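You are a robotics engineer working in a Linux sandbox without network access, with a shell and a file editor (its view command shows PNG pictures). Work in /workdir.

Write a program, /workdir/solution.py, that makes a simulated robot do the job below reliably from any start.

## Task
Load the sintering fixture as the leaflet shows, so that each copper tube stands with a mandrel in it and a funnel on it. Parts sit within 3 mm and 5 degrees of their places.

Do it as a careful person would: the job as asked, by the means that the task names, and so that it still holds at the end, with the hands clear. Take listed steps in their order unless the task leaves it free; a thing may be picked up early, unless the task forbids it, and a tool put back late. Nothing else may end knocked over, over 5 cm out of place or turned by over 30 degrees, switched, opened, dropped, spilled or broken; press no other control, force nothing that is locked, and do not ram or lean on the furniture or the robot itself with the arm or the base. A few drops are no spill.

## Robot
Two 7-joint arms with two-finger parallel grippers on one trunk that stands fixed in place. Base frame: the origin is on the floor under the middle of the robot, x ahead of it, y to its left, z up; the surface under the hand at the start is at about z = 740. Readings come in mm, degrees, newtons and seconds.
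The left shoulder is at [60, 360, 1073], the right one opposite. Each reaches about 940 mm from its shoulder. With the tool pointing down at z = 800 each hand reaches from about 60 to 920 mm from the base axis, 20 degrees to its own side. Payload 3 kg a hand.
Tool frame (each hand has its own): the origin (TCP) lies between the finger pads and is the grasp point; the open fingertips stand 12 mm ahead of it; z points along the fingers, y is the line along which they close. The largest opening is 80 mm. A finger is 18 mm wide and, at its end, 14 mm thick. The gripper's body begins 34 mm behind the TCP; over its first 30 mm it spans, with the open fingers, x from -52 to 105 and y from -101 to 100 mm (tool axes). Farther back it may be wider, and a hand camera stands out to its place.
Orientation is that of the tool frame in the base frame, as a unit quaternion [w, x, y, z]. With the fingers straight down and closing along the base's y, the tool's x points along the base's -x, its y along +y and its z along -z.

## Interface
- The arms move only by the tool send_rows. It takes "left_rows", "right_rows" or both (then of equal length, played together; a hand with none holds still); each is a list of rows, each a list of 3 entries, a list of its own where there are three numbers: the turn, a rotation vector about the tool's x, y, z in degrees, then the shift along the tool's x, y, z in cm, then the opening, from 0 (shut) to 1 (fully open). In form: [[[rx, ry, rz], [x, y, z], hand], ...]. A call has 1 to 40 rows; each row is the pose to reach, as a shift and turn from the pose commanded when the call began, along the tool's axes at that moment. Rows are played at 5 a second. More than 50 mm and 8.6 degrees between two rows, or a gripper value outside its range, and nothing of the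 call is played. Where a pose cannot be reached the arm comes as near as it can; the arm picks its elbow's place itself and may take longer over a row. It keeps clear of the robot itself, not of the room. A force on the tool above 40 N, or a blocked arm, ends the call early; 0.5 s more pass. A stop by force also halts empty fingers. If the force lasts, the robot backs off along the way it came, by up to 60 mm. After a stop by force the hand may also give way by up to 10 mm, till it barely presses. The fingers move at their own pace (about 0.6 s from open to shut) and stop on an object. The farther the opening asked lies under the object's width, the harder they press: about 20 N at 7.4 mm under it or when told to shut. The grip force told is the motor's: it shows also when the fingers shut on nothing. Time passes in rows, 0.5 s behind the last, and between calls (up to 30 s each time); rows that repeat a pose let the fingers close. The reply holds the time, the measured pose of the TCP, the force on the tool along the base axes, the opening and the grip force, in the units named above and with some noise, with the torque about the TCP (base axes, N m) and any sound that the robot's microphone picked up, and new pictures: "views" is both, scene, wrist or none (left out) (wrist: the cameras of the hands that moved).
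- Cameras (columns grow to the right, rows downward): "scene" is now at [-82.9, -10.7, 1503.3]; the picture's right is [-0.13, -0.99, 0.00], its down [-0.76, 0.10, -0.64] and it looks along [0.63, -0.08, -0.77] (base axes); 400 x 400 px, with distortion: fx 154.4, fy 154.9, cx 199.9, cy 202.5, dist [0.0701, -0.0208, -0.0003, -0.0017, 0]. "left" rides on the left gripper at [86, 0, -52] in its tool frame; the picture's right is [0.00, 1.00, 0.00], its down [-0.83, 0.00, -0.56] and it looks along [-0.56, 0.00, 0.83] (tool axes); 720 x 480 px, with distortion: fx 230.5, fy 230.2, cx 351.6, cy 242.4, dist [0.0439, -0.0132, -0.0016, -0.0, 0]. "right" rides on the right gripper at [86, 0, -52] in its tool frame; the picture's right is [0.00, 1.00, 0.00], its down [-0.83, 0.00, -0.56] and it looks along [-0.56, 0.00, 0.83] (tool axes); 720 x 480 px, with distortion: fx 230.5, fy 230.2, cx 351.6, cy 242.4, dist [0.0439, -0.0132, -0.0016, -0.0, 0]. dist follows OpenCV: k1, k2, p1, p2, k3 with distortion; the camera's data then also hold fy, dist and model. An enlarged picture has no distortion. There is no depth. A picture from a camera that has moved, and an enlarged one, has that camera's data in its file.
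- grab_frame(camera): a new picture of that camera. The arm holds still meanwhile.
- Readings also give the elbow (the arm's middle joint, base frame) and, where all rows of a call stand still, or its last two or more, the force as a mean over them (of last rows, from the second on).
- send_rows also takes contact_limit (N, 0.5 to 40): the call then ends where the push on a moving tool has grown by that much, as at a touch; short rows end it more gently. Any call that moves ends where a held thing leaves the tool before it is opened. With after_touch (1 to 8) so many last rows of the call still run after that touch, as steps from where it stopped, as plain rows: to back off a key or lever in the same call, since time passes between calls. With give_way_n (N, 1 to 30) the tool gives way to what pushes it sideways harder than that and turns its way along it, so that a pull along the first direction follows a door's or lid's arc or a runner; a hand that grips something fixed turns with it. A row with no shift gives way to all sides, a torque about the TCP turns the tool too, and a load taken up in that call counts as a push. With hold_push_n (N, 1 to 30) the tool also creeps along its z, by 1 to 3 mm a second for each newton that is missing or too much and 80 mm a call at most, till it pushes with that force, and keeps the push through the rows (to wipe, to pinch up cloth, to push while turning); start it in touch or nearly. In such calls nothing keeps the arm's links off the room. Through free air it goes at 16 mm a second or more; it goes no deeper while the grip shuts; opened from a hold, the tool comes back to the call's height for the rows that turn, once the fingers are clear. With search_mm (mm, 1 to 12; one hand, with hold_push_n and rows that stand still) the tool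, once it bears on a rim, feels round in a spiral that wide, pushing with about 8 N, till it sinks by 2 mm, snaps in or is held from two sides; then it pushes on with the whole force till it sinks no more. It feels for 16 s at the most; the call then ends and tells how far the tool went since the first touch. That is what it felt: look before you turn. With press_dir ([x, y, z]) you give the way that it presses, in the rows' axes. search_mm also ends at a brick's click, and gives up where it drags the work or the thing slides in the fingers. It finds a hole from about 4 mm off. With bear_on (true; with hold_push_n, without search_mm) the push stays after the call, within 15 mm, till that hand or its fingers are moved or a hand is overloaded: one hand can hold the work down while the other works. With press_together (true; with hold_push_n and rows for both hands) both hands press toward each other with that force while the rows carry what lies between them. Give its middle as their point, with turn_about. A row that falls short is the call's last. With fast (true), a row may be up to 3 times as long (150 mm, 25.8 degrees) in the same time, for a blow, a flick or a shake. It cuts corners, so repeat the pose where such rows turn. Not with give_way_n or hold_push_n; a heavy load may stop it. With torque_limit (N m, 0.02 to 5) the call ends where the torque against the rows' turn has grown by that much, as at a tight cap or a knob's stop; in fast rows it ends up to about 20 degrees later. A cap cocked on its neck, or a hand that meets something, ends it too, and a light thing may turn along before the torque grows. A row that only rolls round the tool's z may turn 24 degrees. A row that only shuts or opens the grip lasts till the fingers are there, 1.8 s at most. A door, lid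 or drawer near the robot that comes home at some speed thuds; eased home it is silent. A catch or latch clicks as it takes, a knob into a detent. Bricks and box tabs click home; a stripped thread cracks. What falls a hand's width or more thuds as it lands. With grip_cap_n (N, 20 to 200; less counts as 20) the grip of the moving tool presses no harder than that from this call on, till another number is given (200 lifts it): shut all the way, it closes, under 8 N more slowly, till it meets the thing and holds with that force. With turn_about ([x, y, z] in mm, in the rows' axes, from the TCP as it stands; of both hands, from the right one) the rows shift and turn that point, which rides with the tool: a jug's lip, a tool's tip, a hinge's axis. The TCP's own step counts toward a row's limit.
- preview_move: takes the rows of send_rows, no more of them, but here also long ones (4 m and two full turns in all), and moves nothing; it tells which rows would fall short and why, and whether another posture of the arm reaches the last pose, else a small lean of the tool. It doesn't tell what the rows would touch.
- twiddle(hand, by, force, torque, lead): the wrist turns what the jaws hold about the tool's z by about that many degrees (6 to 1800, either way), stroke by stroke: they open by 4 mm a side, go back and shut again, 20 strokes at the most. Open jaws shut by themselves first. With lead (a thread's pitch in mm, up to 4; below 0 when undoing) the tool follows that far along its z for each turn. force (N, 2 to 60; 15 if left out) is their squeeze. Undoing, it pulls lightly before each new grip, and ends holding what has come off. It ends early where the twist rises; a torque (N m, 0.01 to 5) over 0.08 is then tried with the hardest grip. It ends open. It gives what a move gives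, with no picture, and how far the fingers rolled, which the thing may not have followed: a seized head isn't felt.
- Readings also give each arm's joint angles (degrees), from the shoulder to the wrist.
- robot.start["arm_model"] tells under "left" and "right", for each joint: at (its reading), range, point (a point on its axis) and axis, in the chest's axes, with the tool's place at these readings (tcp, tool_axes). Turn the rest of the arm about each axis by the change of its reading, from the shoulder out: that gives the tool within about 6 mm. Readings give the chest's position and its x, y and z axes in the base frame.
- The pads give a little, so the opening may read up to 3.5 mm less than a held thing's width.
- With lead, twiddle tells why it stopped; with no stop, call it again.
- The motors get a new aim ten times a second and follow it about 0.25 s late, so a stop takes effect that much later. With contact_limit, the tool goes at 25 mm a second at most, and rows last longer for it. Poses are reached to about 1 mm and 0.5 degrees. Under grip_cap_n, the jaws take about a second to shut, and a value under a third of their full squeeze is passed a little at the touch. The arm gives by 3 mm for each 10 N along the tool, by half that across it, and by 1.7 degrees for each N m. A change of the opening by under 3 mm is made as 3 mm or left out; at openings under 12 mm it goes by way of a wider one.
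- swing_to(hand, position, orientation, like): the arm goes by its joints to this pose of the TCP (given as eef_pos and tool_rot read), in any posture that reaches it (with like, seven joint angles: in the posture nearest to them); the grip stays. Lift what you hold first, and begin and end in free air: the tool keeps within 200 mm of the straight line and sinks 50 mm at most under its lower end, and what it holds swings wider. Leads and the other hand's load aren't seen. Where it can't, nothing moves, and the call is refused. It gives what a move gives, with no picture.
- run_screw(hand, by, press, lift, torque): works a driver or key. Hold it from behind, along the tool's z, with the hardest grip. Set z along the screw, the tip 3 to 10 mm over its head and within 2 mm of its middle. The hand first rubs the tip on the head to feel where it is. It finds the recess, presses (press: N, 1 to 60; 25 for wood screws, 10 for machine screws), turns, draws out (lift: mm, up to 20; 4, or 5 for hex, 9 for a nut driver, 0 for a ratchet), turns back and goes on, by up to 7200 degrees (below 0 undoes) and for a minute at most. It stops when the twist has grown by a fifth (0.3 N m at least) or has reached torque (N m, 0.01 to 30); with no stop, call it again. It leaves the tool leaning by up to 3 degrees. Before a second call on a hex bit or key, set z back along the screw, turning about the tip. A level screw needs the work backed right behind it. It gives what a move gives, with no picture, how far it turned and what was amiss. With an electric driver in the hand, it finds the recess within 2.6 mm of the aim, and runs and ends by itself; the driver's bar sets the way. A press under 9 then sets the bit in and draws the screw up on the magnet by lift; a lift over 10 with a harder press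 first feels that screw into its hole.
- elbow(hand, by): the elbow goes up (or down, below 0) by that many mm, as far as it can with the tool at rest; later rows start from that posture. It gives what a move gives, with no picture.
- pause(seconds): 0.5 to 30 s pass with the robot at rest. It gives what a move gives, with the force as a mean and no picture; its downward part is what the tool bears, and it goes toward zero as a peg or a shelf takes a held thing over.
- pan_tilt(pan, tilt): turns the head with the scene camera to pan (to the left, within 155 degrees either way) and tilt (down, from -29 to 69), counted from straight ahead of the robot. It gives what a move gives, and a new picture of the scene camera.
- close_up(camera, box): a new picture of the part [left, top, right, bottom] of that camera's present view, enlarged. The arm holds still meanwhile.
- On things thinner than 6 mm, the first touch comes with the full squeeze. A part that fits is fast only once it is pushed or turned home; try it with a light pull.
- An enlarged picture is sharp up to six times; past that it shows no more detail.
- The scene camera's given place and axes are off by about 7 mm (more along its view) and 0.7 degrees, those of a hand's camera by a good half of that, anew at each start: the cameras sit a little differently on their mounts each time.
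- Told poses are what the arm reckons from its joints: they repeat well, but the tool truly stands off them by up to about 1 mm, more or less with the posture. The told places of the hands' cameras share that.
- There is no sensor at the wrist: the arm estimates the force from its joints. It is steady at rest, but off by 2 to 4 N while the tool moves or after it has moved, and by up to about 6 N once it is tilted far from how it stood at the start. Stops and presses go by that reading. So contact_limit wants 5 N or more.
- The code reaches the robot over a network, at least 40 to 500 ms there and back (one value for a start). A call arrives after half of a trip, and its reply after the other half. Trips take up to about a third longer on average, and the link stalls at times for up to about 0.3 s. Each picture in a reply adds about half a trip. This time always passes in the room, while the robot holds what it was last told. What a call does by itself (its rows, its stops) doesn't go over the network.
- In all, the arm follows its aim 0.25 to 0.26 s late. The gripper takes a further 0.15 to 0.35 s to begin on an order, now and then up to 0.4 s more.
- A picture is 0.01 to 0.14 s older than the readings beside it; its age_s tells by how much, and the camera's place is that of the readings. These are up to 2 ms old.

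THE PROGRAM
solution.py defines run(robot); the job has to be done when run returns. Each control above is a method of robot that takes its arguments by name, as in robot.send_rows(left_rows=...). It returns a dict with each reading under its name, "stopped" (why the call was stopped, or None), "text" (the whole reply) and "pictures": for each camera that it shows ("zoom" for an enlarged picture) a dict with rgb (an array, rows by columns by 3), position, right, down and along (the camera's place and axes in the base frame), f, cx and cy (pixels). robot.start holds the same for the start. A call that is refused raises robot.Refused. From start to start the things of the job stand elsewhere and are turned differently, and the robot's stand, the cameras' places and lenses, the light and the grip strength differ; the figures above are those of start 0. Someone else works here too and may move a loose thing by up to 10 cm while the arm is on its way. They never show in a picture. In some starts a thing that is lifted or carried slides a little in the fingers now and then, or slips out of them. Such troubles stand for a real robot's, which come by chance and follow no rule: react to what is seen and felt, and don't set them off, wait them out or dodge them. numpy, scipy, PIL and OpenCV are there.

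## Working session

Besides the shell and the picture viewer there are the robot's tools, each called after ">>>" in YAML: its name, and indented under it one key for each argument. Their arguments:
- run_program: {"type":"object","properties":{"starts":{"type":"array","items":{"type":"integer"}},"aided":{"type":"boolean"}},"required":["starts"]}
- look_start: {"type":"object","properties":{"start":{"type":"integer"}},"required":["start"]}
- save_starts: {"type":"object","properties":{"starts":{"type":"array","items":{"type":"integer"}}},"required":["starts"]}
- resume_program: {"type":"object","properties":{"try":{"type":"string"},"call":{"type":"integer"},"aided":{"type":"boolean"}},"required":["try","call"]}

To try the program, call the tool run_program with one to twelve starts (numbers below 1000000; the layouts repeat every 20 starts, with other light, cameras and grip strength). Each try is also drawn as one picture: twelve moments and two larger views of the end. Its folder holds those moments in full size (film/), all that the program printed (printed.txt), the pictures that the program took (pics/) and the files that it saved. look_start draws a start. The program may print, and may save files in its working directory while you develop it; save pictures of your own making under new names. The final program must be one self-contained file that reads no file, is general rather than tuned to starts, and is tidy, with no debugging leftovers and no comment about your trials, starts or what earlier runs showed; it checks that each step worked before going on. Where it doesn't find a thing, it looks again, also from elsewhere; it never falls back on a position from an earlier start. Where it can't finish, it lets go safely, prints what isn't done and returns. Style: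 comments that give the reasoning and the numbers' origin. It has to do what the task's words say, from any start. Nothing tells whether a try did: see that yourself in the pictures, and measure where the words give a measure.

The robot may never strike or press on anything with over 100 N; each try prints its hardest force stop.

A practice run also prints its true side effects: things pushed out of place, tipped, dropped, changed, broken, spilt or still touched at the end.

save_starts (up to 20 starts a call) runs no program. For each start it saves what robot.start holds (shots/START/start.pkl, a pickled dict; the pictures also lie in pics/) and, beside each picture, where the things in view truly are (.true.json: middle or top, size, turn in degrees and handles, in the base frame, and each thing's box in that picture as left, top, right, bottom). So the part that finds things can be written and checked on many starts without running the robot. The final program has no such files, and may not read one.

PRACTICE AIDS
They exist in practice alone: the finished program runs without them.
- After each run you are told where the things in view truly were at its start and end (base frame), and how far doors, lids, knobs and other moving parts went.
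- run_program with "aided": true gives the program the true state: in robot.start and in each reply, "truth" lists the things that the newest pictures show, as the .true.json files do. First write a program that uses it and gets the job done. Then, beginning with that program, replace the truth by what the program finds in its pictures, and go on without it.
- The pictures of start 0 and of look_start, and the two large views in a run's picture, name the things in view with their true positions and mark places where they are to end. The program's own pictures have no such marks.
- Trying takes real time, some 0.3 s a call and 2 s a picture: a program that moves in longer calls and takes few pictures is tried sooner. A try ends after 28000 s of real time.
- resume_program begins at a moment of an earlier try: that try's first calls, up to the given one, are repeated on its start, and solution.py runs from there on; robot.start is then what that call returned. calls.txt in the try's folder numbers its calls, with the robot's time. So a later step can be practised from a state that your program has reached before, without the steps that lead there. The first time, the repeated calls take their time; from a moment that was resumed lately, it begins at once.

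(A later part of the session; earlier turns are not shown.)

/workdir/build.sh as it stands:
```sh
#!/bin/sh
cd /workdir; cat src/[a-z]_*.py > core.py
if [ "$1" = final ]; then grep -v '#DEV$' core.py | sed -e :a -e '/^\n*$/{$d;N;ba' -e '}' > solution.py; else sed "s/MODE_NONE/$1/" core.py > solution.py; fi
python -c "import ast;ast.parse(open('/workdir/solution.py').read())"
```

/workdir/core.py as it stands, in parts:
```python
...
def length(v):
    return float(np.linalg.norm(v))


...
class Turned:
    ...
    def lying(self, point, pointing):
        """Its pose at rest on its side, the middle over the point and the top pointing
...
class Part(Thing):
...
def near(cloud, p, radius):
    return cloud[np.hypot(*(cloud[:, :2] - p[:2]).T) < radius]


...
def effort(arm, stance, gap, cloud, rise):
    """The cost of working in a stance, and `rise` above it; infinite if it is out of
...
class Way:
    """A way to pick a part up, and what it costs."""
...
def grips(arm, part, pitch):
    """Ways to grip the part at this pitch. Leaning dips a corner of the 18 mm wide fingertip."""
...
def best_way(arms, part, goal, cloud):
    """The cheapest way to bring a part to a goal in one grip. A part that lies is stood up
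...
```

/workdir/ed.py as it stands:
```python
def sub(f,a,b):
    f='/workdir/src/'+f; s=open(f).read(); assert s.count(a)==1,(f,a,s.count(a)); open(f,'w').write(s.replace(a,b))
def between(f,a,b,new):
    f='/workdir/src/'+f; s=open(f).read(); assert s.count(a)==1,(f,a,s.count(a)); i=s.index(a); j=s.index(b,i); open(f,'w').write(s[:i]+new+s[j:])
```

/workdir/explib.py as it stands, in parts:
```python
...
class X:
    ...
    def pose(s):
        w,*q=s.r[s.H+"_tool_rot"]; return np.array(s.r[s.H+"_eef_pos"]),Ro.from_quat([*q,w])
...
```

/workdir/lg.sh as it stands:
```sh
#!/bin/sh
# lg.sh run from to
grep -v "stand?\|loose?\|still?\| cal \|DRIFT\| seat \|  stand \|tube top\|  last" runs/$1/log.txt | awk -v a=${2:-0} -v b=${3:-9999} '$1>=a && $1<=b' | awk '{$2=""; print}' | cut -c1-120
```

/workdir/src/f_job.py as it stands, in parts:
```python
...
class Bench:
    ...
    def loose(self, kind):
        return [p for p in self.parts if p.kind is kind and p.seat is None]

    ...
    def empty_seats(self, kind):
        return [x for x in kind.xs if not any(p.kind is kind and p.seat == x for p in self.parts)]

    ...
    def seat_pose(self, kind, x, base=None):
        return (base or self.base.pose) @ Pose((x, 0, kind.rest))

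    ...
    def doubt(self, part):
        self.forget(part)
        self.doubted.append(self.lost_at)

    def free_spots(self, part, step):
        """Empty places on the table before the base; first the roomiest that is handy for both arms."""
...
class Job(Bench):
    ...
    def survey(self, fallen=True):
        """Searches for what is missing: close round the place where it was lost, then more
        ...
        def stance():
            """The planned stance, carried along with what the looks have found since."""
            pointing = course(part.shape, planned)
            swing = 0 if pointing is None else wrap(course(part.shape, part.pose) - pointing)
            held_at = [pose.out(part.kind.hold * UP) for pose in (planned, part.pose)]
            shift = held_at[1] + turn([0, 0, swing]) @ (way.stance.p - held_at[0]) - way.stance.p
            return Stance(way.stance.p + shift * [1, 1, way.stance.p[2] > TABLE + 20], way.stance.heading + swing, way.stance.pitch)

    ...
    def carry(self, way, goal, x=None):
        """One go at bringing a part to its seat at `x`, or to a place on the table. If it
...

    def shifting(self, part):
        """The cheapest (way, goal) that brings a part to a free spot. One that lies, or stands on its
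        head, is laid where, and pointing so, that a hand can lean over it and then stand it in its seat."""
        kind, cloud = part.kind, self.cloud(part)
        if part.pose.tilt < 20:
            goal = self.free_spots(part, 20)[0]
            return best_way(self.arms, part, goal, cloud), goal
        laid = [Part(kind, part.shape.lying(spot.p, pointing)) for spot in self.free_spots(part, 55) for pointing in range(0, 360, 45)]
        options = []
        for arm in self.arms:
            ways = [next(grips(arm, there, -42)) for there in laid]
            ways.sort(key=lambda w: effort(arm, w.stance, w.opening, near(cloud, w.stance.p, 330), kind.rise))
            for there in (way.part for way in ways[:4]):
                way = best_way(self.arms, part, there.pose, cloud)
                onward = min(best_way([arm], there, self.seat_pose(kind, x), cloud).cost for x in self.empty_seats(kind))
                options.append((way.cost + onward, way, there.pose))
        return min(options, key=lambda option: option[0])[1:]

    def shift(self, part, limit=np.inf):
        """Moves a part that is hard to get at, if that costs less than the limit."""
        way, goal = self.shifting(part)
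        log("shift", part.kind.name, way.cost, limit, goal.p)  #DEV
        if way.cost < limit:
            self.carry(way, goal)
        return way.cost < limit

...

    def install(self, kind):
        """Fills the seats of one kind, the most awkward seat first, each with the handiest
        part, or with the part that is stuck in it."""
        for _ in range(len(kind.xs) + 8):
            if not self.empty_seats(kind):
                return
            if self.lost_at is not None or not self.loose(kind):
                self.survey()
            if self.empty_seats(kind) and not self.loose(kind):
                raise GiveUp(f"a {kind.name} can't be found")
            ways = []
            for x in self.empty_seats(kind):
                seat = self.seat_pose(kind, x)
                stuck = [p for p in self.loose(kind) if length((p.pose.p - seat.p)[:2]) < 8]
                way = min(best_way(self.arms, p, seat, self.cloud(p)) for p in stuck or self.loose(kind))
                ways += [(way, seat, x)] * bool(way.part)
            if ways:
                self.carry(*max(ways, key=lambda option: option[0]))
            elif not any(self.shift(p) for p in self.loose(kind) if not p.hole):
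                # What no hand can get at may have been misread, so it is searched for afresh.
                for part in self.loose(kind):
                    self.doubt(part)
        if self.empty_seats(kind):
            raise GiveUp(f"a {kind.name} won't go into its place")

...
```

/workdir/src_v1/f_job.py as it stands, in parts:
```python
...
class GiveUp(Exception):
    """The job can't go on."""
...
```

```bash
cd /workdir && python - <<'E'
from ed import *
between('f_job.py','    def shifting(self, part):','    def shift(self','''    def shifting(self, part):
        """The cheapest (way, goal) that brings a part to a free spot, standing if it can stand
        there. Else it is laid where, and pointing so, that a hand can then stand it up."""
        kind, cloud, fallen = part.kind, self.cloud(part), part.pose.tilt > 20
        spots = self.free_spots(part, 55 if fallen else 20)
        options = [(best_way(self.arms, part, spot, cloud), spot) for spot in spots[:8 if fallen else 1]]
        best = min(options, key=lambda option: option[0])
        if not fallen or (best[0].part and kind is FUNNELS):
            return best
        laid = [Part(kind, part.shape.lying(spot.p, pointing)) for spot in spots for pointing in range(0, 360, 45)]
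        ends = spots[:4] if kind is FUNNELS else [self.seat_pose(kind, x) for x in self.empty_seats(kind)]
        options = [(np.inf, Way(), None)]
        for arm in self.arms:
            ways = [next(grips(arm, there, -42)) for there in laid]
            ways.sort(key=lambda w: effort(arm, w.stance, w.opening, near(cloud, w.stance.p, 330), kind.rise))
            for there in (way.part for way in ways[:5]):
                way = best_way(self.arms, part, there.pose, cloud)
                options.append((way.cost + min(best_way([arm], there, end, cloud).cost for end in ends), way, there.pose))
        return min(options, key=lambda option: option[0])[1:]

''')
sub('f_job.py','way.cost, limit, goal.p)','way.cost, limit, goal and goal.p, goal and goal.tilt)')
between('f_job.py','    def install(self, kind):','        if self.empty_seats(kind):\n            raise GiveUp(f"a {kind.name} won','''    def install(self, kind):
        """Fills the seats of one kind, the most awkward seat first, each with the handiest
        part, or with the part that is stuck in it. A fallen part needs a leaning hand and so
        the most room: it comes before the others, and gets the easiest seat."""
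        for _ in range(len(kind.xs) + 12):
            if not self.empty_seats(kind):
                return
            if self.lost_at is not None or not self.loose(kind):
                self.survey()
            if self.empty_seats(kind) and not self.loose(kind):
                raise GiveUp(f"a {kind.name} can't be found")
            fallen, ways = [p for p in self.loose(kind) if p.pose.tilt > 20], []
            for x in self.empty_seats(kind):
                seat = self.seat_pose(kind, x)
                stuck = [p for p in self.loose(kind) if length((p.pose.p - seat.p)[:2]) < 8]
                way = min(best_way(self.arms, p, seat, self.cloud(p)) for p in stuck or fallen or self.loose(kind))
                ways += [(way, seat, x)] * bool(way.part)
            if ways:
                self.carry(*(min if fallen else max)(ways, key=lambda option: option[0]))
            elif not any(self.shift(p) for p in fallen or self.loose(kind) if not p.hole):
                # What no hand can get at may have been misread, so it is searched for afresh.
                for part in fallen or self.loose(kind):
                    self.doubt(part)
''')
E
sh build.sh; sh lg.sh 035_start43 296 350; cat t26.py lay.py
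```

```text
296  check [-0.1 -0.5 1.0] 0.36 0.82 0.82
296  pick funnel right 2.53 [608.8 53.6 786.2] 165.00 0.00 48
300  sight [-1.9 -0.9 -0.2] 0.00 0.83 0.82
303  steady [0.0 0.0 0.0] 0.00 0.00
305  pick funnel right 2.97 [606.9 52.7 786.0] -15.00 12.00 48
309  sight [0.9 0.7 0.9] 0.00 0.74 0.74
312  steady [0.2 0.2 0.0] 0.00 0.82
313  grip 33.10 [9.5 0.0 45.3] [2.2 -1.3 1.0]
314  put -48.00 1.09 90.00 11.84
319  hand [0.1 0.5 0.1] 0.73 [0.1 0.5 0.1] 0.73 [77.4 76.9 40.3]
321  down 0.66 [0.8 -0.4 0.7] [0.8 -2.0 1.4]
324  check [-0.4 -0.8 0.8] 0.30 0.79 0.79
324  shift funnel 1.94 inf [530.0 335.3 751.9]
324  pick funnel left 1.94 [537.5 -119.3 757.1] -140.35 -12.00 48
327  swing right [-0.4 0.4 -0.2]
329  swing left [0.4 0.1 -0.0]
333  sight [-0.5 -0.4 -1.5] 80.59 0.69 0.69
336  steady [0.7 0.7 2.3] 81.95 0.70
337  grip 32.70 [44.4 -0.0 15.1] [1.8 3.1 -1.3]
338  put None 1.00 0.00 -13.21
343  hand [-0.2 -0.6 -0.2] 0.67 [-0.2 -0.6 -0.2] 0.67 [68.3 69.1 56.6]
345  down 0.23 [0.4 0.2 0.2] [0.8 2.1 -2.3]
347  pick funnel left 8.76 [575.7 335.3 757.5] -0.00 -48.00 48
import lay,sys,time
from core import *
rng=np.random.default_rng(0); kind=KIT[int(sys.argv[1])]; res=[]; t=time.time()
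for n in range(20):
    j=lay.stage(lay.job(n),kind); homes=[p.pose.p for p in j.loose(kind) if length(p.pose.p-j.base.pose.p)>150]
    j.parts=[p for p in j.parts if p not in j.loose(kind)]+[Part(kind,j.seat_pose(kind,x),seat=x) for x in kind.xs[:-1]]; cloud=j.cloud(); m=len(res)
    while homes and len(res)<m+2:
        p=homes[rng.integers(len(homes))]+np.r_[rng.normal(0,35 if kind is FUNNELS else 100,2),0]; p[2]=TABLE; pose=kind.shape.lying(p,rng.uniform(-180,180)); part=Part(kind,pose)
        gap=np.linalg.norm(part.skin[:,None]-near(cloud,p,200),axis=-1).min(initial=199)
        if not j.vacant(p+5*UP) or gap<3 or not j.vacant(part.skin[0]+5*UP) or not j.vacant(part.skin[-1]+5*UP): continue
        w=best_way(j.arms,part,j.seat_pose(kind,kind.xs[-1]),cloud); c2=c3=0
        if not w.part:
            w2,g=j.shifting(part); c2=w2.cost
            c3=best_way(j.arms,Part(kind,g),j.seat_pose(kind,kind.xs[-1]),cloud).cost
        res.append((w.cost,c2,c3,w.stance.pitch if w.part else 0,gap,n))
r=np.array(res); d=np.isfinite(r[:,0]); sh=~d&np.isfinite(r[:,1])
print(kind.name,len(r),round(time.time()-t),'direct',d.sum(),np.round(np.percentile(r[d,0],[10,50,90]),1),np.unique(r[d,3],return_counts=True),'shift',sh.sum(),np.round(np.percentile(r[sh,2],[10,50,90],method='nearest'),1),'then none',r[sh&np.isinf(r[:,2]),5],'none',np.round(r[~d&~sh,4]),r[~d&~sh,5])
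"""A Job filled from a layout's truth."""
import json,glob,replay,core
from core import *
BC={0:(610,-50),1:(710,50),2:(660,-150),3:(660,-50),4:(660,0),5:(710,-100),6:(660,-50),7:(710,50),8:(610,-100),9:(710,-50),10:(560,50),11:(660,0),12:(710,0),13:(710,-50),14:(610,-50),15:(760,-50),16:(660,50),17:(710,0),18:(710,-50),19:(710,0)}
def job(n):
    j=Job(replay.Robot('019_start31',0)); T={}
    for f in glob.glob(f'/workdir/shots/{n}/pics/*.true.json'):
        for t in json.load(open(f))['things']: T[t['name'],*t['centre']]=t
    j.base.pose=upright([*BC[n],TABLE],90); S={'post stand':POSTS,'tube stand':TUBES,'mandrel stand':MANDRELS}
    for t in T.values():
        P=upright([*t['centre'][:2],TABLE],t['yaw'])
        if t['name'] in S: k=S[t['name']]; j.stands[k].pose=P; j.parts+=[Part(k,P@h,h) for h in k.holes]
        if t['name']=='guide bar': j.parts.append(Part(BARS,P))
        if 'funnel' in t['name']: j.parts.append(Part(FUNNELS,P))
        if 'leaflet' in t['name']:
            y=-90+wrap(t['yaw']+90,90); j.leaflet.pose=upright(P.p-turn([0,0,y])[:,1]*70,y)
    return j
def stage(j,kind):
    for k in KIT[:KIT.index(kind)]:
        j.parts=[p for p in j.parts if p.kind is not k]+[Part(k,j.seat_pose(k,x),seat=x) for x in k.xs]
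    return j
```

```bash
cd /workdir && ls && wc -l src/*.py && cat build.sh
```

```text
an.py
base2.py
base_dev.py
build.sh
cal.pkl
core.py
dev.py
ds.py
ed.py
exp0.py
exp1.py
exp10.py
exp2.py
exp3.py
exp4.py
exp5.py
exp6.py
exp7.py
exp8.py
exp9.py
explib.py
fit0.py
fit1.py
fr.py
lay.py
lg.sh
off.py
pics
q.py
replay.py
runs
rv.py
sheet.py
shots
solution.py
src
src_v1
start0
t1.py
t10.py
t11.py
t12.py
t13.py
t14.py
t15.py
t16.py
t17.py
t18.py
t19.py
t2.py
t20.py
t21.py
t22.py
t23.py
t24.py
t25.py
t26.py
t27.py
t3.py
t4.py
t5.py
t6.py
t7.py
t8.py
t9.py
v.png
v2.png
x.pkl
  305 src/a_geometry.py
  308 src/b_vision.py
  126 src/c_survey.py
  176 src/d_arm.py
  212 src/e_plan.py
  629 src/f_job.py
   49 src/z_dev.py
 1805 total
#!/bin/sh
cd /workdir; cat src/[a-z]_*.py > core.py
if [ "$1" = final ]; then grep -v '#DEV$' core.py | sed -e :a -e '/^\n*$/{$d;N;ba' -e '}' > solution.py; else sed "s/MODE_NONE/$1/" core.py > solution.py; fi
python -c "import ast;ast.parse(open('/workdir/solution.py').read())"
```

```bash
cd /workdir && cat src/a_geometry.py src/b_vision.py
```

```text
"""Load the sintering fixture as its leaflet shows.

Order of the leaflet: two ceramic posts into the base's outer holes, the guide bar
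onto the posts, three tubes through the bar, a mandrel into each tube, a funnel onto
each tube.

Everything is found by laying the outline of a known shape on the edges in the hand
cameras' pictures. The clamped base is the target that calibrates those cameras. Each
part is measured where it stands, again in the fingers, and once more in its seat.

Lengths are mm, angles degrees, forces N. A shape's frame has its origin in the middle
of its underside, z up and x along its length.
"""
import contextlib
import copy
import itertools

import cv2
import numpy as np
from scipy.optimize import least_squares
from scipy.spatial.transform import Rotation

TABLE = 740.0
UP = np.array([0.0, 0.0, 1.0])


# ------------------------------------------------------------------ geometry

def turn(vector):
    return Rotation.from_rotvec(vector, degrees=True).as_matrix()


def turn_of(matrix):
    return Rotation.from_matrix(matrix).as_rotvec(degrees=True)


def unit(v):
    return v / np.maximum(np.linalg.norm(v, axis=-1, keepdims=True), 1e-9)


def length(v):
    return float(np.linalg.norm(v))


def wrap(angle, period=360.0):
    return (angle + period / 2) % period - period / 2


def bearing(v):
    return float(np.degrees(np.arctan2(v[1], v[0])))


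def grid(*axes):
    return np.stack(np.meshgrid(*axes, indexing="ij"), -1).reshape(-1, len(axes))


def spaced(low, high, step):
    return np.linspace(low, high, int(np.ceil(abs(high - low) / step)) + 1)


def circle(count):
    angles = np.linspace(0, 2 * np.pi, count, endpoint=False)
    return np.c_[np.cos(angles), np.sin(angles), 0 * angles]


class Pose:
    """A frame: origin p, and axes as the columns of R."""

    def __init__(self, p=(0, 0, 0), R=np.eye(3)):
        self.p, self.R = np.array(p, float), np.array(R, float)

    def __matmul__(self, other):
        return Pose(self.out(other.p), self.R @ other.R)

    def out(self, points):
        return np.asarray(points, float) @ self.R.T + self.p

    def into(self, points):
        return (np.asarray(points, float) - self.p) @ self.R

    def inverse(self):
        return Pose(-self.p @ self.R, self.R.T)

    def moved(self, shift):
        return Pose(self.p + shift, self.R)

    def nudged(self, by, about):
        """Shifted by by[:3] and turned by by[3:], both in the frame `about`."""
        return about @ Pose(by[:3], turn(by[3:])) @ about.inverse() @ self

    @property
    def yaw(self):
        return bearing(self.R[:, 0])

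    @property
    def tilt(self):
        return float(np.degrees(np.arccos(np.clip(self.R[2, 2], -1, 1))))


def upright(p, yaw=0.0):
    return Pose(p, turn([0, 0, yaw]))


def pierced(box, eye, points):
    """Which points have the box (low corner, high corner) between them and the eye."""
    rays = points - eye
    cuts = (box[:, None] - eye) / np.where(abs(rays) < 1e-9, 1e-9, rays)
    enter, leave = cuts.min(0).max(1), cuts.max(0).min(1)
    return (enter < leave) & (enter < 1) & (leave > 0)


# ------------------------------------------------------------------ shapes
# In a shape's own frame, outline(eye) gives the edges seen from `eye` as points, their
# tangents and their weights, and hides(eye, points) tells which points it covers.
# `skin` is a cloud of surface points for clearance checks.

class Block:
    """A box with a row of chamfered holes, given as (x, radius)."""

    CHAMFER = 1.7

    def __init__(self, size, holes=()):
        self.size, self.holes = np.array(size, float), holes
        a, b, self.height = self.size / [2, 2, 1]
        self.box = np.array([(-a, -b, 0), (a, b, self.height)])
        cloud = grid(spaced(-a, a, 7), spaced(-b, b, 7), spaced(0, self.height, 8))
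        self.skin = cloud[(abs(cloud[:, 0]) == a) | (abs(cloud[:, 1]) == b) | (cloud[:, 2] == self.height)]

    def outline(self, eye):
        half, points, tangents = self.size / 2, [], []
        for across, sign in itertools.product((0, 1), (-1, 1)):
            along = np.eye(3)[1 - across]
            run = spaced(2 - half[1 - across], half[1 - across] - 2, 3 if across else 2)
            foot = run[:, None] * along + sign * half[across] * np.eye(3)[across]
            # A side that is seen clearly adds its lower edge, thinly: shadow blurs it.
            edges = [foot + self.height * UP]
            if sign * eye[across] - half[across] > 0.15 * eye[2]:
                edges.append(foot[::3])
            points += edges
            tangents += [np.tile(along, (len(edge), 1)) for edge in edges]
        # Either rim of a chamfer can be the bolder one, by the light, so both are drawn.
        for x, radius in self.holes:
            out = circle(16)
            foot = radius * out + [x, 0, self.height - self.CHAMFER]
            facing = ((eye - foot) * (UP - out)).sum(1) > 0
            points += [foot + self.CHAMFER * (out + UP), foot[facing]]
            tangents += [np.cross(UP, out), np.cross(UP, out[facing])]
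        points = np.vstack(points)
        return points, np.vstack(tangents), np.ones(len(points))

    def hides(self, eye, points):
        return pierced(self.box + [[0.6], [-0.6]], eye, points)


class Turned:
    """A solid of revolution; the profile (z, radius) runs up its outside."""

    def __init__(self, profile, bore=0.0, mouth=0.0):
        """`bore` and `mouth` are the radii of the openings in its underside and its top."""
        self.outside = np.array(profile, float)
        self.height, self.radius = self.outside[-1, 0], self.outside[:, 1].max()
        self.thickest = self.outside[self.outside[:, 1] == self.radius, 0]  # where that stretch begins and ends
        underside = [(1, bore), (0, bore)] if bore else [(0, 0)]
        top = [(self.height, mouth), (self.height - 1, mouth)] if mouth else [(self.height, 0)]
        self.profile = np.vstack([underside, self.outside, top])
        self.skin = np.vstack([self.radius_at(z) * circle(int(self.radius) + 5) + z * UP
                               for z in spaced(0, self.height, 5)])

    def radius_at(self, z):
        return np.interp(z, *self.outside.T, left=0, right=0)

    def contains(self, points):
        return np.hypot(points[..., 0], points[..., 1]) < self.radius_at(points[..., 2]) - 0.25

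    def outline(self, eye):
        """Only its ends and steps tell how far the part is along its axis, so the edges
        near them weigh five times as much as the middle of a long flank."""
        far, towards = max(np.hypot(eye[0], eye[1]), 1e-6), np.arctan2(eye[1], eye[0])
        steps = np.diff(self.profile, axis=0)
        normals = unit(np.c_[-steps[:, 1], steps[:, 0]])
        rows = []
        # Flanks: the two lines on each cone along which the sight grazes it.
        for (z0, r0), (dz, dr) in zip(self.profile, steps):
            cosine = (r0 + dr / dz * (eye[2] - z0)) / far if dz > 2 else 1
            if abs(cosine) < 1:
                up = spaced(0.7, dz - 0.7, 2)[:, None]
                weights = 0.4 + 1.6 * np.exp(-(np.minimum(up, dz - up) / 10) ** 2)
                for angle in towards + np.arccos(cosine) * np.array([-1, 1]):
                    out = np.array([np.cos(angle), np.sin(angle), 0])
                    run = dr / dz * out + UP
                    rows.append(np.hstack([r0 * out + z0 * UP + up * run, 0 * up + unit(run), weights]))
        # Rims: where a face in sight meets one out of sight, or makes a sharp corner.
        # A rim seen edge-on would count twice on one line, so its weight is halved; from
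        # over 200 mm away it is only a few pixels across, and counts ever less.
        for k in range(1, len(steps)):
            z, r = self.profile[k]
            out = circle(int(24 + 2 * r))
            facing = [n[0] * (eye[2] - z) + n[1] * (out @ eye - r) > 0 for n in normals[k - 1:k + 1]]
            sharp = normals[k - 1] @ normals[k] < 0.6
            keep = (facing[0] != facing[1]) | (sharp & facing[0] & facing[1])
            weight = min(2, 0.8 + r / 4) * (min(1, 0.5 + abs(eye[2] - z) / far) if keep.all() else 1)
            weight *= min(1, 200 / length(eye - z * UP)) ** 2
            rows.append(np.c_[r * out + z * UP, np.cross(UP, out), np.full(len(out), weight)][keep])
        rows = np.vstack(rows)
        sight = rows[:, None, :3] + unit(eye - rows[:, :3])[:, None] * np.arange(1.5, 70, 1.5)[:, None]
        rows = rows[~self.contains(sight).any(1)]
        return rows[:, :3], rows[:, 3:6], rows[:, 6]

    def hides(self, eye, points):
        """Each line of sight is tried where it passes nearest to the axis."""
        rays = unit(eye - points) + 1e-9
        nearest = -(points * rays)[:, :2].sum(1) / (rays[:, :2] ** 2).sum(1)
        ends = np.sort(([0.1, self.height - 0.1] - points[:, 2:]) / rays[:, 2:], axis=1)
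        along = np.maximum(np.clip(nearest, *ends.T)[:, None] + [-8, -3, 0, 3, 8], 0)
        return self.contains(points[:, None] + rays[:, None] * along[..., None]).any(1)

    def lying(self, point, pointing):
        """Its pose at rest on its side, the middle over the point and the top pointing
        that way. It tilts to where its middle comes lowest."""
        z, r = self.outside.T
        tilts = np.radians(np.arange(-12, 12.5, 0.5))
        heights = (np.outer(np.cos(tilts), r) - np.outer(np.sin(tilts), z - self.height / 2)).max(1)
        R = turn([0, 0, pointing]) @ turn([0, 90 - np.degrees(tilts[heights.argmin()]), 0])
        return Pose(point + heights.min() * UP - R[:, 2] * self.height / 2, R)

    def end_for_end(self, pose):
        """Its pose at rest in the same place, the other way round."""
        if lies(pose):
            return pose.nudged(np.array([0, 0, 0, 0, 0, 180]), upright(middle(self, pose)))
        return pose @ Pose(self.height * UP, turn([180, 0, 0]))


class Group:
    """Shapes that stand together, each as (shape, pose)."""

    def __init__(self, members):
        self.members = members

    def outline(self, eye):
        rows = []
        for k, (shape, pose) in enumerate(self.members):
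            points, tangents, weights = shape.outline(pose.into(eye))
            row = np.c_[pose.out(points), tangents @ pose.R.T, weights]
            rows.append(row[~Group(self.members[:k] + self.members[k + 1:]).hides(eye, row[:, :3])])
        rows = np.vstack(rows)
        return rows[:, :3], rows[:, 3:6], rows[:, 6]

    def hides(self, eye, points):
        hidden = np.zeros(len(points), bool)
        for shape, pose in self.members:
            hidden |= shape.hides(pose.into(eye), pose.into(points))
        return hidden


class Leaflet:
    """An A3 sheet that stands on its long edge and leans back along y by 28 degrees."""

    WIDTH, SLOPE = 420, 298
    PLANE = Pose(R=turn([90 - 28, 0, 0]))

    def __init__(self):
        # The skin is a little larger and 3 mm nearer, for the error in finding it.
        self.skin = self.points(grid(spaced(-220, 220, 10), spaced(0, self.SLOPE + 10, 10))) - [0, 3, 0]

    def points(self, uv):
        return uv @ self.PLANE.R[:, :2].T

    def outline(self, eye):
        sides = grid([-self.WIDTH / 2, self.WIDTH / 2], spaced(5, self.SLOPE - 5, 5))
        top = grid(spaced(5 - self.WIDTH / 2, self.WIDTH / 2 - 5, 5), [self.SLOPE])
        tangents = np.vstack([0 * sides + [0, 1], 0 * top + [1, 0]])
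        return self.points(np.vstack([sides, top])), self.points(tangents), np.ones(len(tangents))

    def hides(self, eye, points):
        box = np.array([(-self.WIDTH / 2, 0, -2), (self.WIDTH / 2, self.SLOPE, -1)])
        return pierced(box, self.PLANE.into(eye), self.PLANE.into(points))


def middle(shape, pose):
    return pose.out(shape.height / 2 * UP)


def lies(pose):
    return 20 < pose.tilt < 160


def course(shape, pose):
    """Which way a thing points on the table; None for a round one that stands."""
    if isinstance(shape, Turned):
        return bearing(pose.R[:, 2]) if lies(pose) else None
    return pose.yaw


# Sizes of the kit, measured from enlarged side and top views of each piece.
POST_X, TUBE_X = (-95.0, 95.0), (-48.0, 0.0, 48.0)
BASE = Block((236, 70, 28), [(x, 5.15) for x in POST_X] + [(x, 6.2) for x in TUBE_X])
BAR = Block((220, 36, 12), [(x, 4.6) for x in POST_X] + [(x, 6.7) for x in TUBE_X])
CLAMP = Block((26, 22, 40))
SHORT_STAND, LONG_STAND = Block((88, 56, 30)), Block((132, 56, 30))
POST = Turned([(0, 4), (1, 5), (18, 5), (18, 9), (63, 9), (63, 4), (77, 4), (81, 2)])
TUBE = Turned([(0, 4.2), (8, 6), (110, 6)], mouth=4.8)
MANDREL = Turned([(0, 1.9), (4, 3.5), (131, 3.5), (135, 1.9)])
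FUNNEL = Turned([(0, 12), (34, 12), (40.5, 17), (50, 17)], bore=7, mouth=14.5)
LEAFLET = Leaflet()
ALONE = Group([])

# ------------------------------------------------------------------ pictures

# The hand camera in the tool frame, as the robot's description gives it; its axes are
# the picture's right, its down and the line of sight.
MOUNT = Pose((86, 0, -52), Rotation.from_matrix(
    [[0, -0.8268, -0.5625], [1, 0, 0], [0, -0.5625, 0.8268]]).as_matrix())


def finger_boxes(gap):
    """Both fingers as boxes (low corner, high corner) in the tool frame: the 18 x 14 mm
    ends, and the shanks, which step outward in two stages."""
    boxes = []
    for inner, outer, wide, back, front in ((0, 14, 9, -11, 12), (3, 20, 10, -21, -11), (7, 27, 11, -36, -21)):
        boxes.append(((-wide, gap / 2 + inner, back), (wide, gap / 2 + outer, front)))
        boxes.append(((-wide, -gap / 2 - outer, back), (wide, -gap / 2 - inner, front)))
    return np.array(boxes, float)


def told_camera(picture):
    axes = np.column_stack([picture[k] for k in ("right", "down", "along")])
    return Pose(picture["position"], Rotation.from_matrix(axes).as_matrix())


def pixels(lens, local):
    """Pixels of points given in the camera's frame (OpenCV's lens model)."""
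    depth = np.maximum(local[..., 2], 1e-3)
    x, y = local[..., 0] / depth, local[..., 1] / depth
    if "dist" in lens:
        k1, k2, p1, p2, _ = lens["dist"]
        r2 = np.minimum(x * x + y * y, 3.5)  # the polynomial folds back outside the picture
        gain = 1 + k1 * r2 + k2 * r2 * r2
        x, y = (x * gain + 2 * p1 * x * y + p2 * (r2 + 2 * x * x),
                y * gain + 2 * p2 * x * y + p1 * (r2 + 2 * y * y))
    return np.stack([lens["f"] * x + lens["cx"], lens.get("fy", lens["f"]) * y + lens["cy"]], -1)


def tones(rgb):
    """Brightness, blue against red and green against both, on a log scale, so that
    light and colour cast only shift them. The +12 keeps the grain in the darks down."""
    r, g, b = np.moveaxis(np.log(np.asarray(rgb, np.float32) + 12), -1, 0)
    return np.stack([(r + g + b) / 3, b - r, g - (r + b) / 2], -1)


def slopes(image, blur):
    smooth = cv2.GaussianBlur(image, (0, 0), blur)
    return [cv2.Sobel(smooth, cv2.CV_32F, dx, 1 - dx, ksize=3) / 8 for dx in (1, 0)]


def edge_field(du, dv, floor):
    """Edge direction as (cos, sin) of twice its normal's angle, times a strength that
    saturates at 1 above `floor`. Clutter averages to nothing against an outline, and a
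    faint true edge counts almost as much as a bold false one."""
    uu, vv, uv = (du * du).sum(-1), (dv * dv).sum(-1), (du * dv).sum(-1)
    return np.stack([uu - vv, 2 * uv], -1) / (uu + vv + floor ** 2)[..., None]


def sample(image, uv):
    """The image's values between its pixels."""
    uv = np.clip(uv, 0, np.array(image.shape[1::-1]) - 1.001)
    u, v = np.moveaxis(uv.astype(int), -1, 0)
    a, b = (uv % 1)[..., :1], (uv % 1)[..., 1:]
    return ((1 - b) * ((1 - a) * image[v, u] + a * image[v, u + 1])
            + b * ((1 - a) * image[v + 1, u] + a * image[v + 1, u + 1]))


class View:
    """One picture of a hand's camera, with where the tool stood for it."""

    FAINT = 0.008  # slope of a tone, per pixel, at which an edge stands out from the grain

    def __init__(self, picture, arm):
        self.lens, self.arm, self.gap = picture, arm, arm.gap
        self.told = told_camera(picture) @ MOUNT.inverse()
        toned = tones(picture["rgb"])
        du, dv = slopes(toned, 1.0)
        self.tones, self.du, self.dv, self.field = (
            image.astype(np.float16) for image in (toned, du, dv, edge_field(du, dv, self.FAINT)))

    def as_from(self, told):
        """This view as if the tool had stood there."""
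        view = copy.copy(self)
        view.told = told
        return view

    @property
    def tool(self):
        return self.told.moved(self.arm.bias)

    @property
    def camera(self):
        return self.tool @ self.arm.mount

    def project(self, points):
        return pixels(self.lens, self.camera.into(points))

    def scale(self, point):
        """Pixels per mm at a point."""
        return self.lens["f"] / max(self.camera.into(point)[2], 30.0)

    def sees(self, points):
        """Which points are in the picture and not behind the gripper."""
        local = self.camera.into(points)
        uv = pixels(self.lens, local)
        rows, columns = self.tones.shape[:2]
        seen = ((local[:, 2] > 20) & (uv > 3).all(1) & (uv < [columns - 4, rows - 4]).all(1)
                & (local[:, 1] < 0.82 * local[:, 2]))  # the gripper's body fills the lower margin
        low = np.flatnonzero(seen & (local[:, 1] > 0.2 * local[:, 2]))  # the fingers' part of the picture
        for box in finger_boxes(self.gap + 1):
            seen[low] &= ~pierced(box, self.arm.mount.p, self.tool.into(points[low]))
        return seen

    def shows(self, colour, points, among):
        """How much of a colour class there is at each of the points that is in sight."""
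        points = points[self.sees(points) & ~among.hides(self.camera.p, points)]
        return colour(sample(self.tones, self.project(points)) - self.arm.table_tone)

    def room(self, known=()):
        """A mask of the pixels that show the room, but for the gripper and the known clouds."""
        rows, columns = self.tones.shape[:2]
        mask = np.zeros((rows, columns), np.float32)
        mask[4:min(rows - 4, int(self.lens["cy"] + 0.82 * self.lens["f"])), 4:-4] = 1
        fingers = [self.tool.out(grid(*(box + [[-2], [2]]).T)) for box in finger_boxes(self.gap)]
        for cloud in (*fingers, *known):
            ahead = cloud[self.camera.into(cloud)[:, 2] > 10]
            if len(ahead) > 2:
                cv2.fillConvexPoly(mask, cv2.convexHull(self.project(ahead).astype(np.int32)), 0)
        return mask

    def redraw(self, image, points):
        """The image's values at a sheet of points (rows by columns by 3); 0 outside it."""
        uv = np.clip(self.project(points), -9, 9999).astype(np.float32)
        return cv2.remap(image, uv, None, cv2.INTER_LINEAR)


# ------------------------------------------------------------------ fitting a shape

class Trace:
    """The part of a shape's outline that one view should show, among other things."""

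    def __init__(self, view, shape, pose, among):
        points, tangents, weights = shape.outline(pose.into(view.camera.p))
        world = pose.out(points)
        keep = view.sees(world) & ~among.hides(view.camera.p, world)
        self.whole = weights.sum()
        self.view, self.points, self.weights = view, points[keep], weights[keep]
        self.uv = view.project(world[keep])
        along = unit(view.project(pose.out(self.points + 0.1 * tangents[keep])) - self.uv)
        self.normals = np.c_[along[:, 1], -along[:, 0]]
        self.doubled = np.c_[self.normals[:, 0] ** 2 - self.normals[:, 1] ** 2, 2 * self.normals.prod(1)]

    def snap(self, window):
        """Finds the edge next to each point, at most `window` pixels off, to a fraction
        of a pixel. `agree` (0 to 1) tells how clear it is and how well it runs along."""
        offsets = np.arange(-window, window + 0.1, 0.5)
        line = self.uv[:, None] + offsets[:, None] * self.normals[:, None]
        n = self.normals[:, None]
        slope = np.linalg.norm(sample(self.view.du, line) * n[..., :1] + sample(self.view.dv, line) * n[..., 1:], axis=-1)
        left, middle, right = slope[:, :-2], slope[:, 1:-1], slope[:, 2:]
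        peaks = (middle >= left) & (middle > right)
        merit = peaks * np.sqrt(middle) * np.exp(-(offsets[1:-1] / window) ** 2)
        best = np.arange(len(slope)), merit.argmax(1)
        a, b, c = left[best], middle[best], right[best]
        self.offsets = offsets[1:-1][best[1]] + np.clip(0.25 * (a - c) / np.minimum(a - 2 * b + c, -1e-9), -0.3, 0.3)
        self.found = self.uv + self.offsets[:, None] * self.normals
        self.agree = peaks[best] * np.clip((sample(self.view.field, self.found) * self.doubled).sum(1), 0, 1)
        return self

    def misfit(self, pose):
        return ((self.view.project(pose.out(self.points)) - self.found) * self.normals).sum(1)


class Fit:
    """A fitted pose. `support` is the share of the visible outline that lies on edges."""

    def __init__(self, pose, traces, penalty=0.0):
        self.pose, self.traces = pose, traces
        weights = np.concatenate([t.weights for t in traces])
        hits = np.concatenate([t.agree * np.exp(-(t.offsets / 1.5) ** 2) for t in traces])
        self.seen = weights.sum() / max(sum(t.whole for t in traces), 1)
        self.support = float(hits @ weights / weights.sum()) if weights.sum() > 8 else 0.0
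        self.merit = self.support - penalty


def search(views, shape, pose, about, spans, among, keep):
    """The best few nudges on a grid that reaches `spans` to either side."""
    traces = [Trace(view, shape, pose, among) for view in views]
    traces = [t for t in traces if len(t.points)]
    if not traces or not any(spans):
        return [np.zeros(6)]
    # A grid step moves the outline by about `step` pixels; the edges are blurred to match.
    main = max(traces, key=lambda t: t.view.scale(pose.p))
    rates = np.array([np.percentile(np.linalg.norm(
        main.view.project(pose.nudged(e, about).out(main.points)) - main.uv, axis=1), 90) for e in np.eye(6)])
    step = 2.5
    while np.prod(2 * np.ceil(np.array(spans) * rates / step) + 1) > 15000:
        step *= 1.15
    counts = np.ceil(np.array(spans) * rates / step).astype(int)
    nudges = grid(*[np.linspace(-s, s, 2 * n + 1) for s, n in zip(spans, counts)])
    turns = turn(nudges[:, 3:])
    score = np.zeros(len(nudges))
    for t in traces:
        field = cv2.GaussianBlur(t.view.field.astype(np.float32), (0, 0), 0.5 * step)
        field[[0, -1]], field[:, [0, -1]] = 0, 0
        some = slice(None, None, len(t.points) // 150 + 1)
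        frame = t.view.camera.inverse() @ about
        local = about.into(pose.out(t.points[some]))
        wanted = t.doubled[some] * t.weights[some, None] * some.step
        for batch in np.array_split(np.arange(len(nudges)), len(nudges) // 1000 + 1):
            moved = frame.out(local @ turns[batch].transpose(0, 2, 1) + nudges[batch, None, :3])
            uv = np.clip(np.rint(pixels(t.view.lens, moved)), 0, np.array(field.shape[1::-1]) - 1).astype(int)
            score[batch] += np.einsum("npk,pk->n", field[uv[..., 1], uv[..., 0]], wanted)
    best = []
    while len(best) < keep and score.max() > -np.inf:
        best.append(nudges[score.argmax()])
        score[(abs(nudges - best[-1]) * rates < 2.5 * step).all(1)] = -np.inf
    return best


def fit(views, shape, pose, spans, spread, about=None, among=ALONE, keep=4):
    """Fits a shape near `pose`. Its six freedoms are shifts along and turns about the
    axes of `about`; `spans` is how far to search in each, and `spread` the standard
    deviation expected of each (0 holds it still)."""
    about = about or pose
    spread = np.array(spread, float)
    free = np.flatnonzero(spread)
    fits = []
    for nudge in search(views, shape, pose, about, spans, among, keep):
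        nudge = nudge.copy()
        for window in (7, 5, 3, 3):
            now = pose.nudged(nudge, about)
            traces = [Trace(view, shape, now, among).snap(window) for view in views]
            errors = np.concatenate([t.misfit(now) for t in traces])
            rates = np.array([np.concatenate([t.misfit(pose.nudged(nudge + 0.05 * e, about)) for t in traces])
                              for e in np.eye(6)[free]]).T
            rates = (rates - errors[:, None]) / 0.05
            # Neighbouring edge points err alike, so each is trusted to 1.5 pixels only.
            trust = np.concatenate([t.agree * t.weights for t in traces]) / 1.5 ** 2
            change = np.zeros(len(free))
            for _ in range(5):
                w = trust / (1 + ((errors + rates @ change) / (0.25 * window)) ** 2)
                change = -np.linalg.solve(rates.T * w @ rates + np.diag(spread[free] ** -2.0),
                                          rates.T @ (w * errors) + nudge[free] / spread[free] ** 2)
            nudge[free] += change
        now = pose.nudged(nudge, about)
        fits.append(Fit(now, [Trace(view, shape, now, among).snap(3) for view in views],
                        0.004 * np.sum((nudge[free] / spread[free]) ** 2)))
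    return max(fits, key=lambda f: f.merit)


def fit_resting(views, shape, pose, along, across, swing, among=ALONE):
    """Fits a thing that rests on the table. A round part on its side may dip an end a little."""
    pointing = course(shape, pose)
    if pointing is None:
        return fit(views, shape, pose, (along, across, 0, 0, 0, 0), (along, across, 0.3, 0, 0, 0), among=among)
    spans = along, across, 0, 0, 0, swing
    if isinstance(shape, Turned):
        return fit(views, shape, pose, spans, (along, across, 0.5, 0, 90 / shape.height, swing), upright(middle(shape, pose), pointing), among)
    return fit(views, shape, pose, spans, (along, across, 0.3, 0, 0, swing), among=among)


def fit_seated(views, shape, pose, among):
    """Fits a part that should stand in a hole, where it has a little play."""
    return fit(views, shape, pose, (0,) * 6, (0.7, 0.7, 0.7, 1, 1, 0), among=among)


def fit_held(own, side, shape, grip, swing, among):
    """A held part's pose in the tool, and the fit. The hand's own views were taken a little
    apart, so what lies behind the part can't pass for its ends in both. Even so they hardly
    tell a slide from a swing; the other hand's view from the side does. The part may have slid
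    by as much as the pads are long, or swung on them; that has to fit clearly better."""
    tool = own[-1].tool
    views = [view.as_from(own[-1].told) for view in own] + [side]
    about = upright(tool.p, bearing(tool.R[:, 1]) - 90)
    firm = fit(views, shape, tool @ grip, (0,) * 6, (0.7, 0.6, 0.7, 0.3, 0.6, 0.3), about, among)
    slid = fit(views, shape, tool @ grip, (2, 0, 26, 0, swing, 0), (1.5, 1, 14, 0.3, swing / 2, 0.3), about, among, 6)
    found = slid if slid.merit > firm.merit + 0.03 else firm
    log("  hand", "SLID" if found is slid else "", about.into(firm.pose.p) - about.into((tool @ grip).p), firm.support, about.into(slid.pose.p) - about.into((tool @ grip).p), slid.support, np.array([Fit(found.pose, [t]).support * 100 for t in found.traces]), tag=(own[-1], found), side=side)  #DEV
    return tool.inverse() @ found.pose, found


def calibrate(arm, views, base):
    """Corrects the camera's mount (told to some 4 mm and 0.4 degrees) from views of the
    clamped base under several turns of the tool; returns the base's pose."""
    traces = []
    for view in views:
        found = fit([view], BASE, base, (14, 14, 0, 0, 0, 2.5), (9, 9, 4, 0.7, 0.7, 2))
        if found.support > 0.5:
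            traces += found.traces
    if len(traces) < 4:
        return None
    spread = np.array([4, 4, 4, 0.5, 0.5, 0.5, 20, 20, 1, 5])

    def apply(x):
        arm.mount = MOUNT.nudged(x[:6], MOUNT)
        return upright([*(base.p[:2] + x[6:8]), TABLE + x[8]], base.yaw + x[9])

    def residuals(x):
        pose = apply(x)
        errors = np.concatenate([t.misfit(pose) * np.sqrt(t.agree) for t in traces])
        return np.r_[np.arcsinh(errors / 0.4) * 0.4, x / spread]

    x = least_squares(residuals, np.zeros(10)).x
    for _ in range(2):
        traces = [Trace(t.view, BASE, apply(x), ALONE).snap(3) for t in traces]
        x = least_squares(residuals, x).x
    return apply(x)
```

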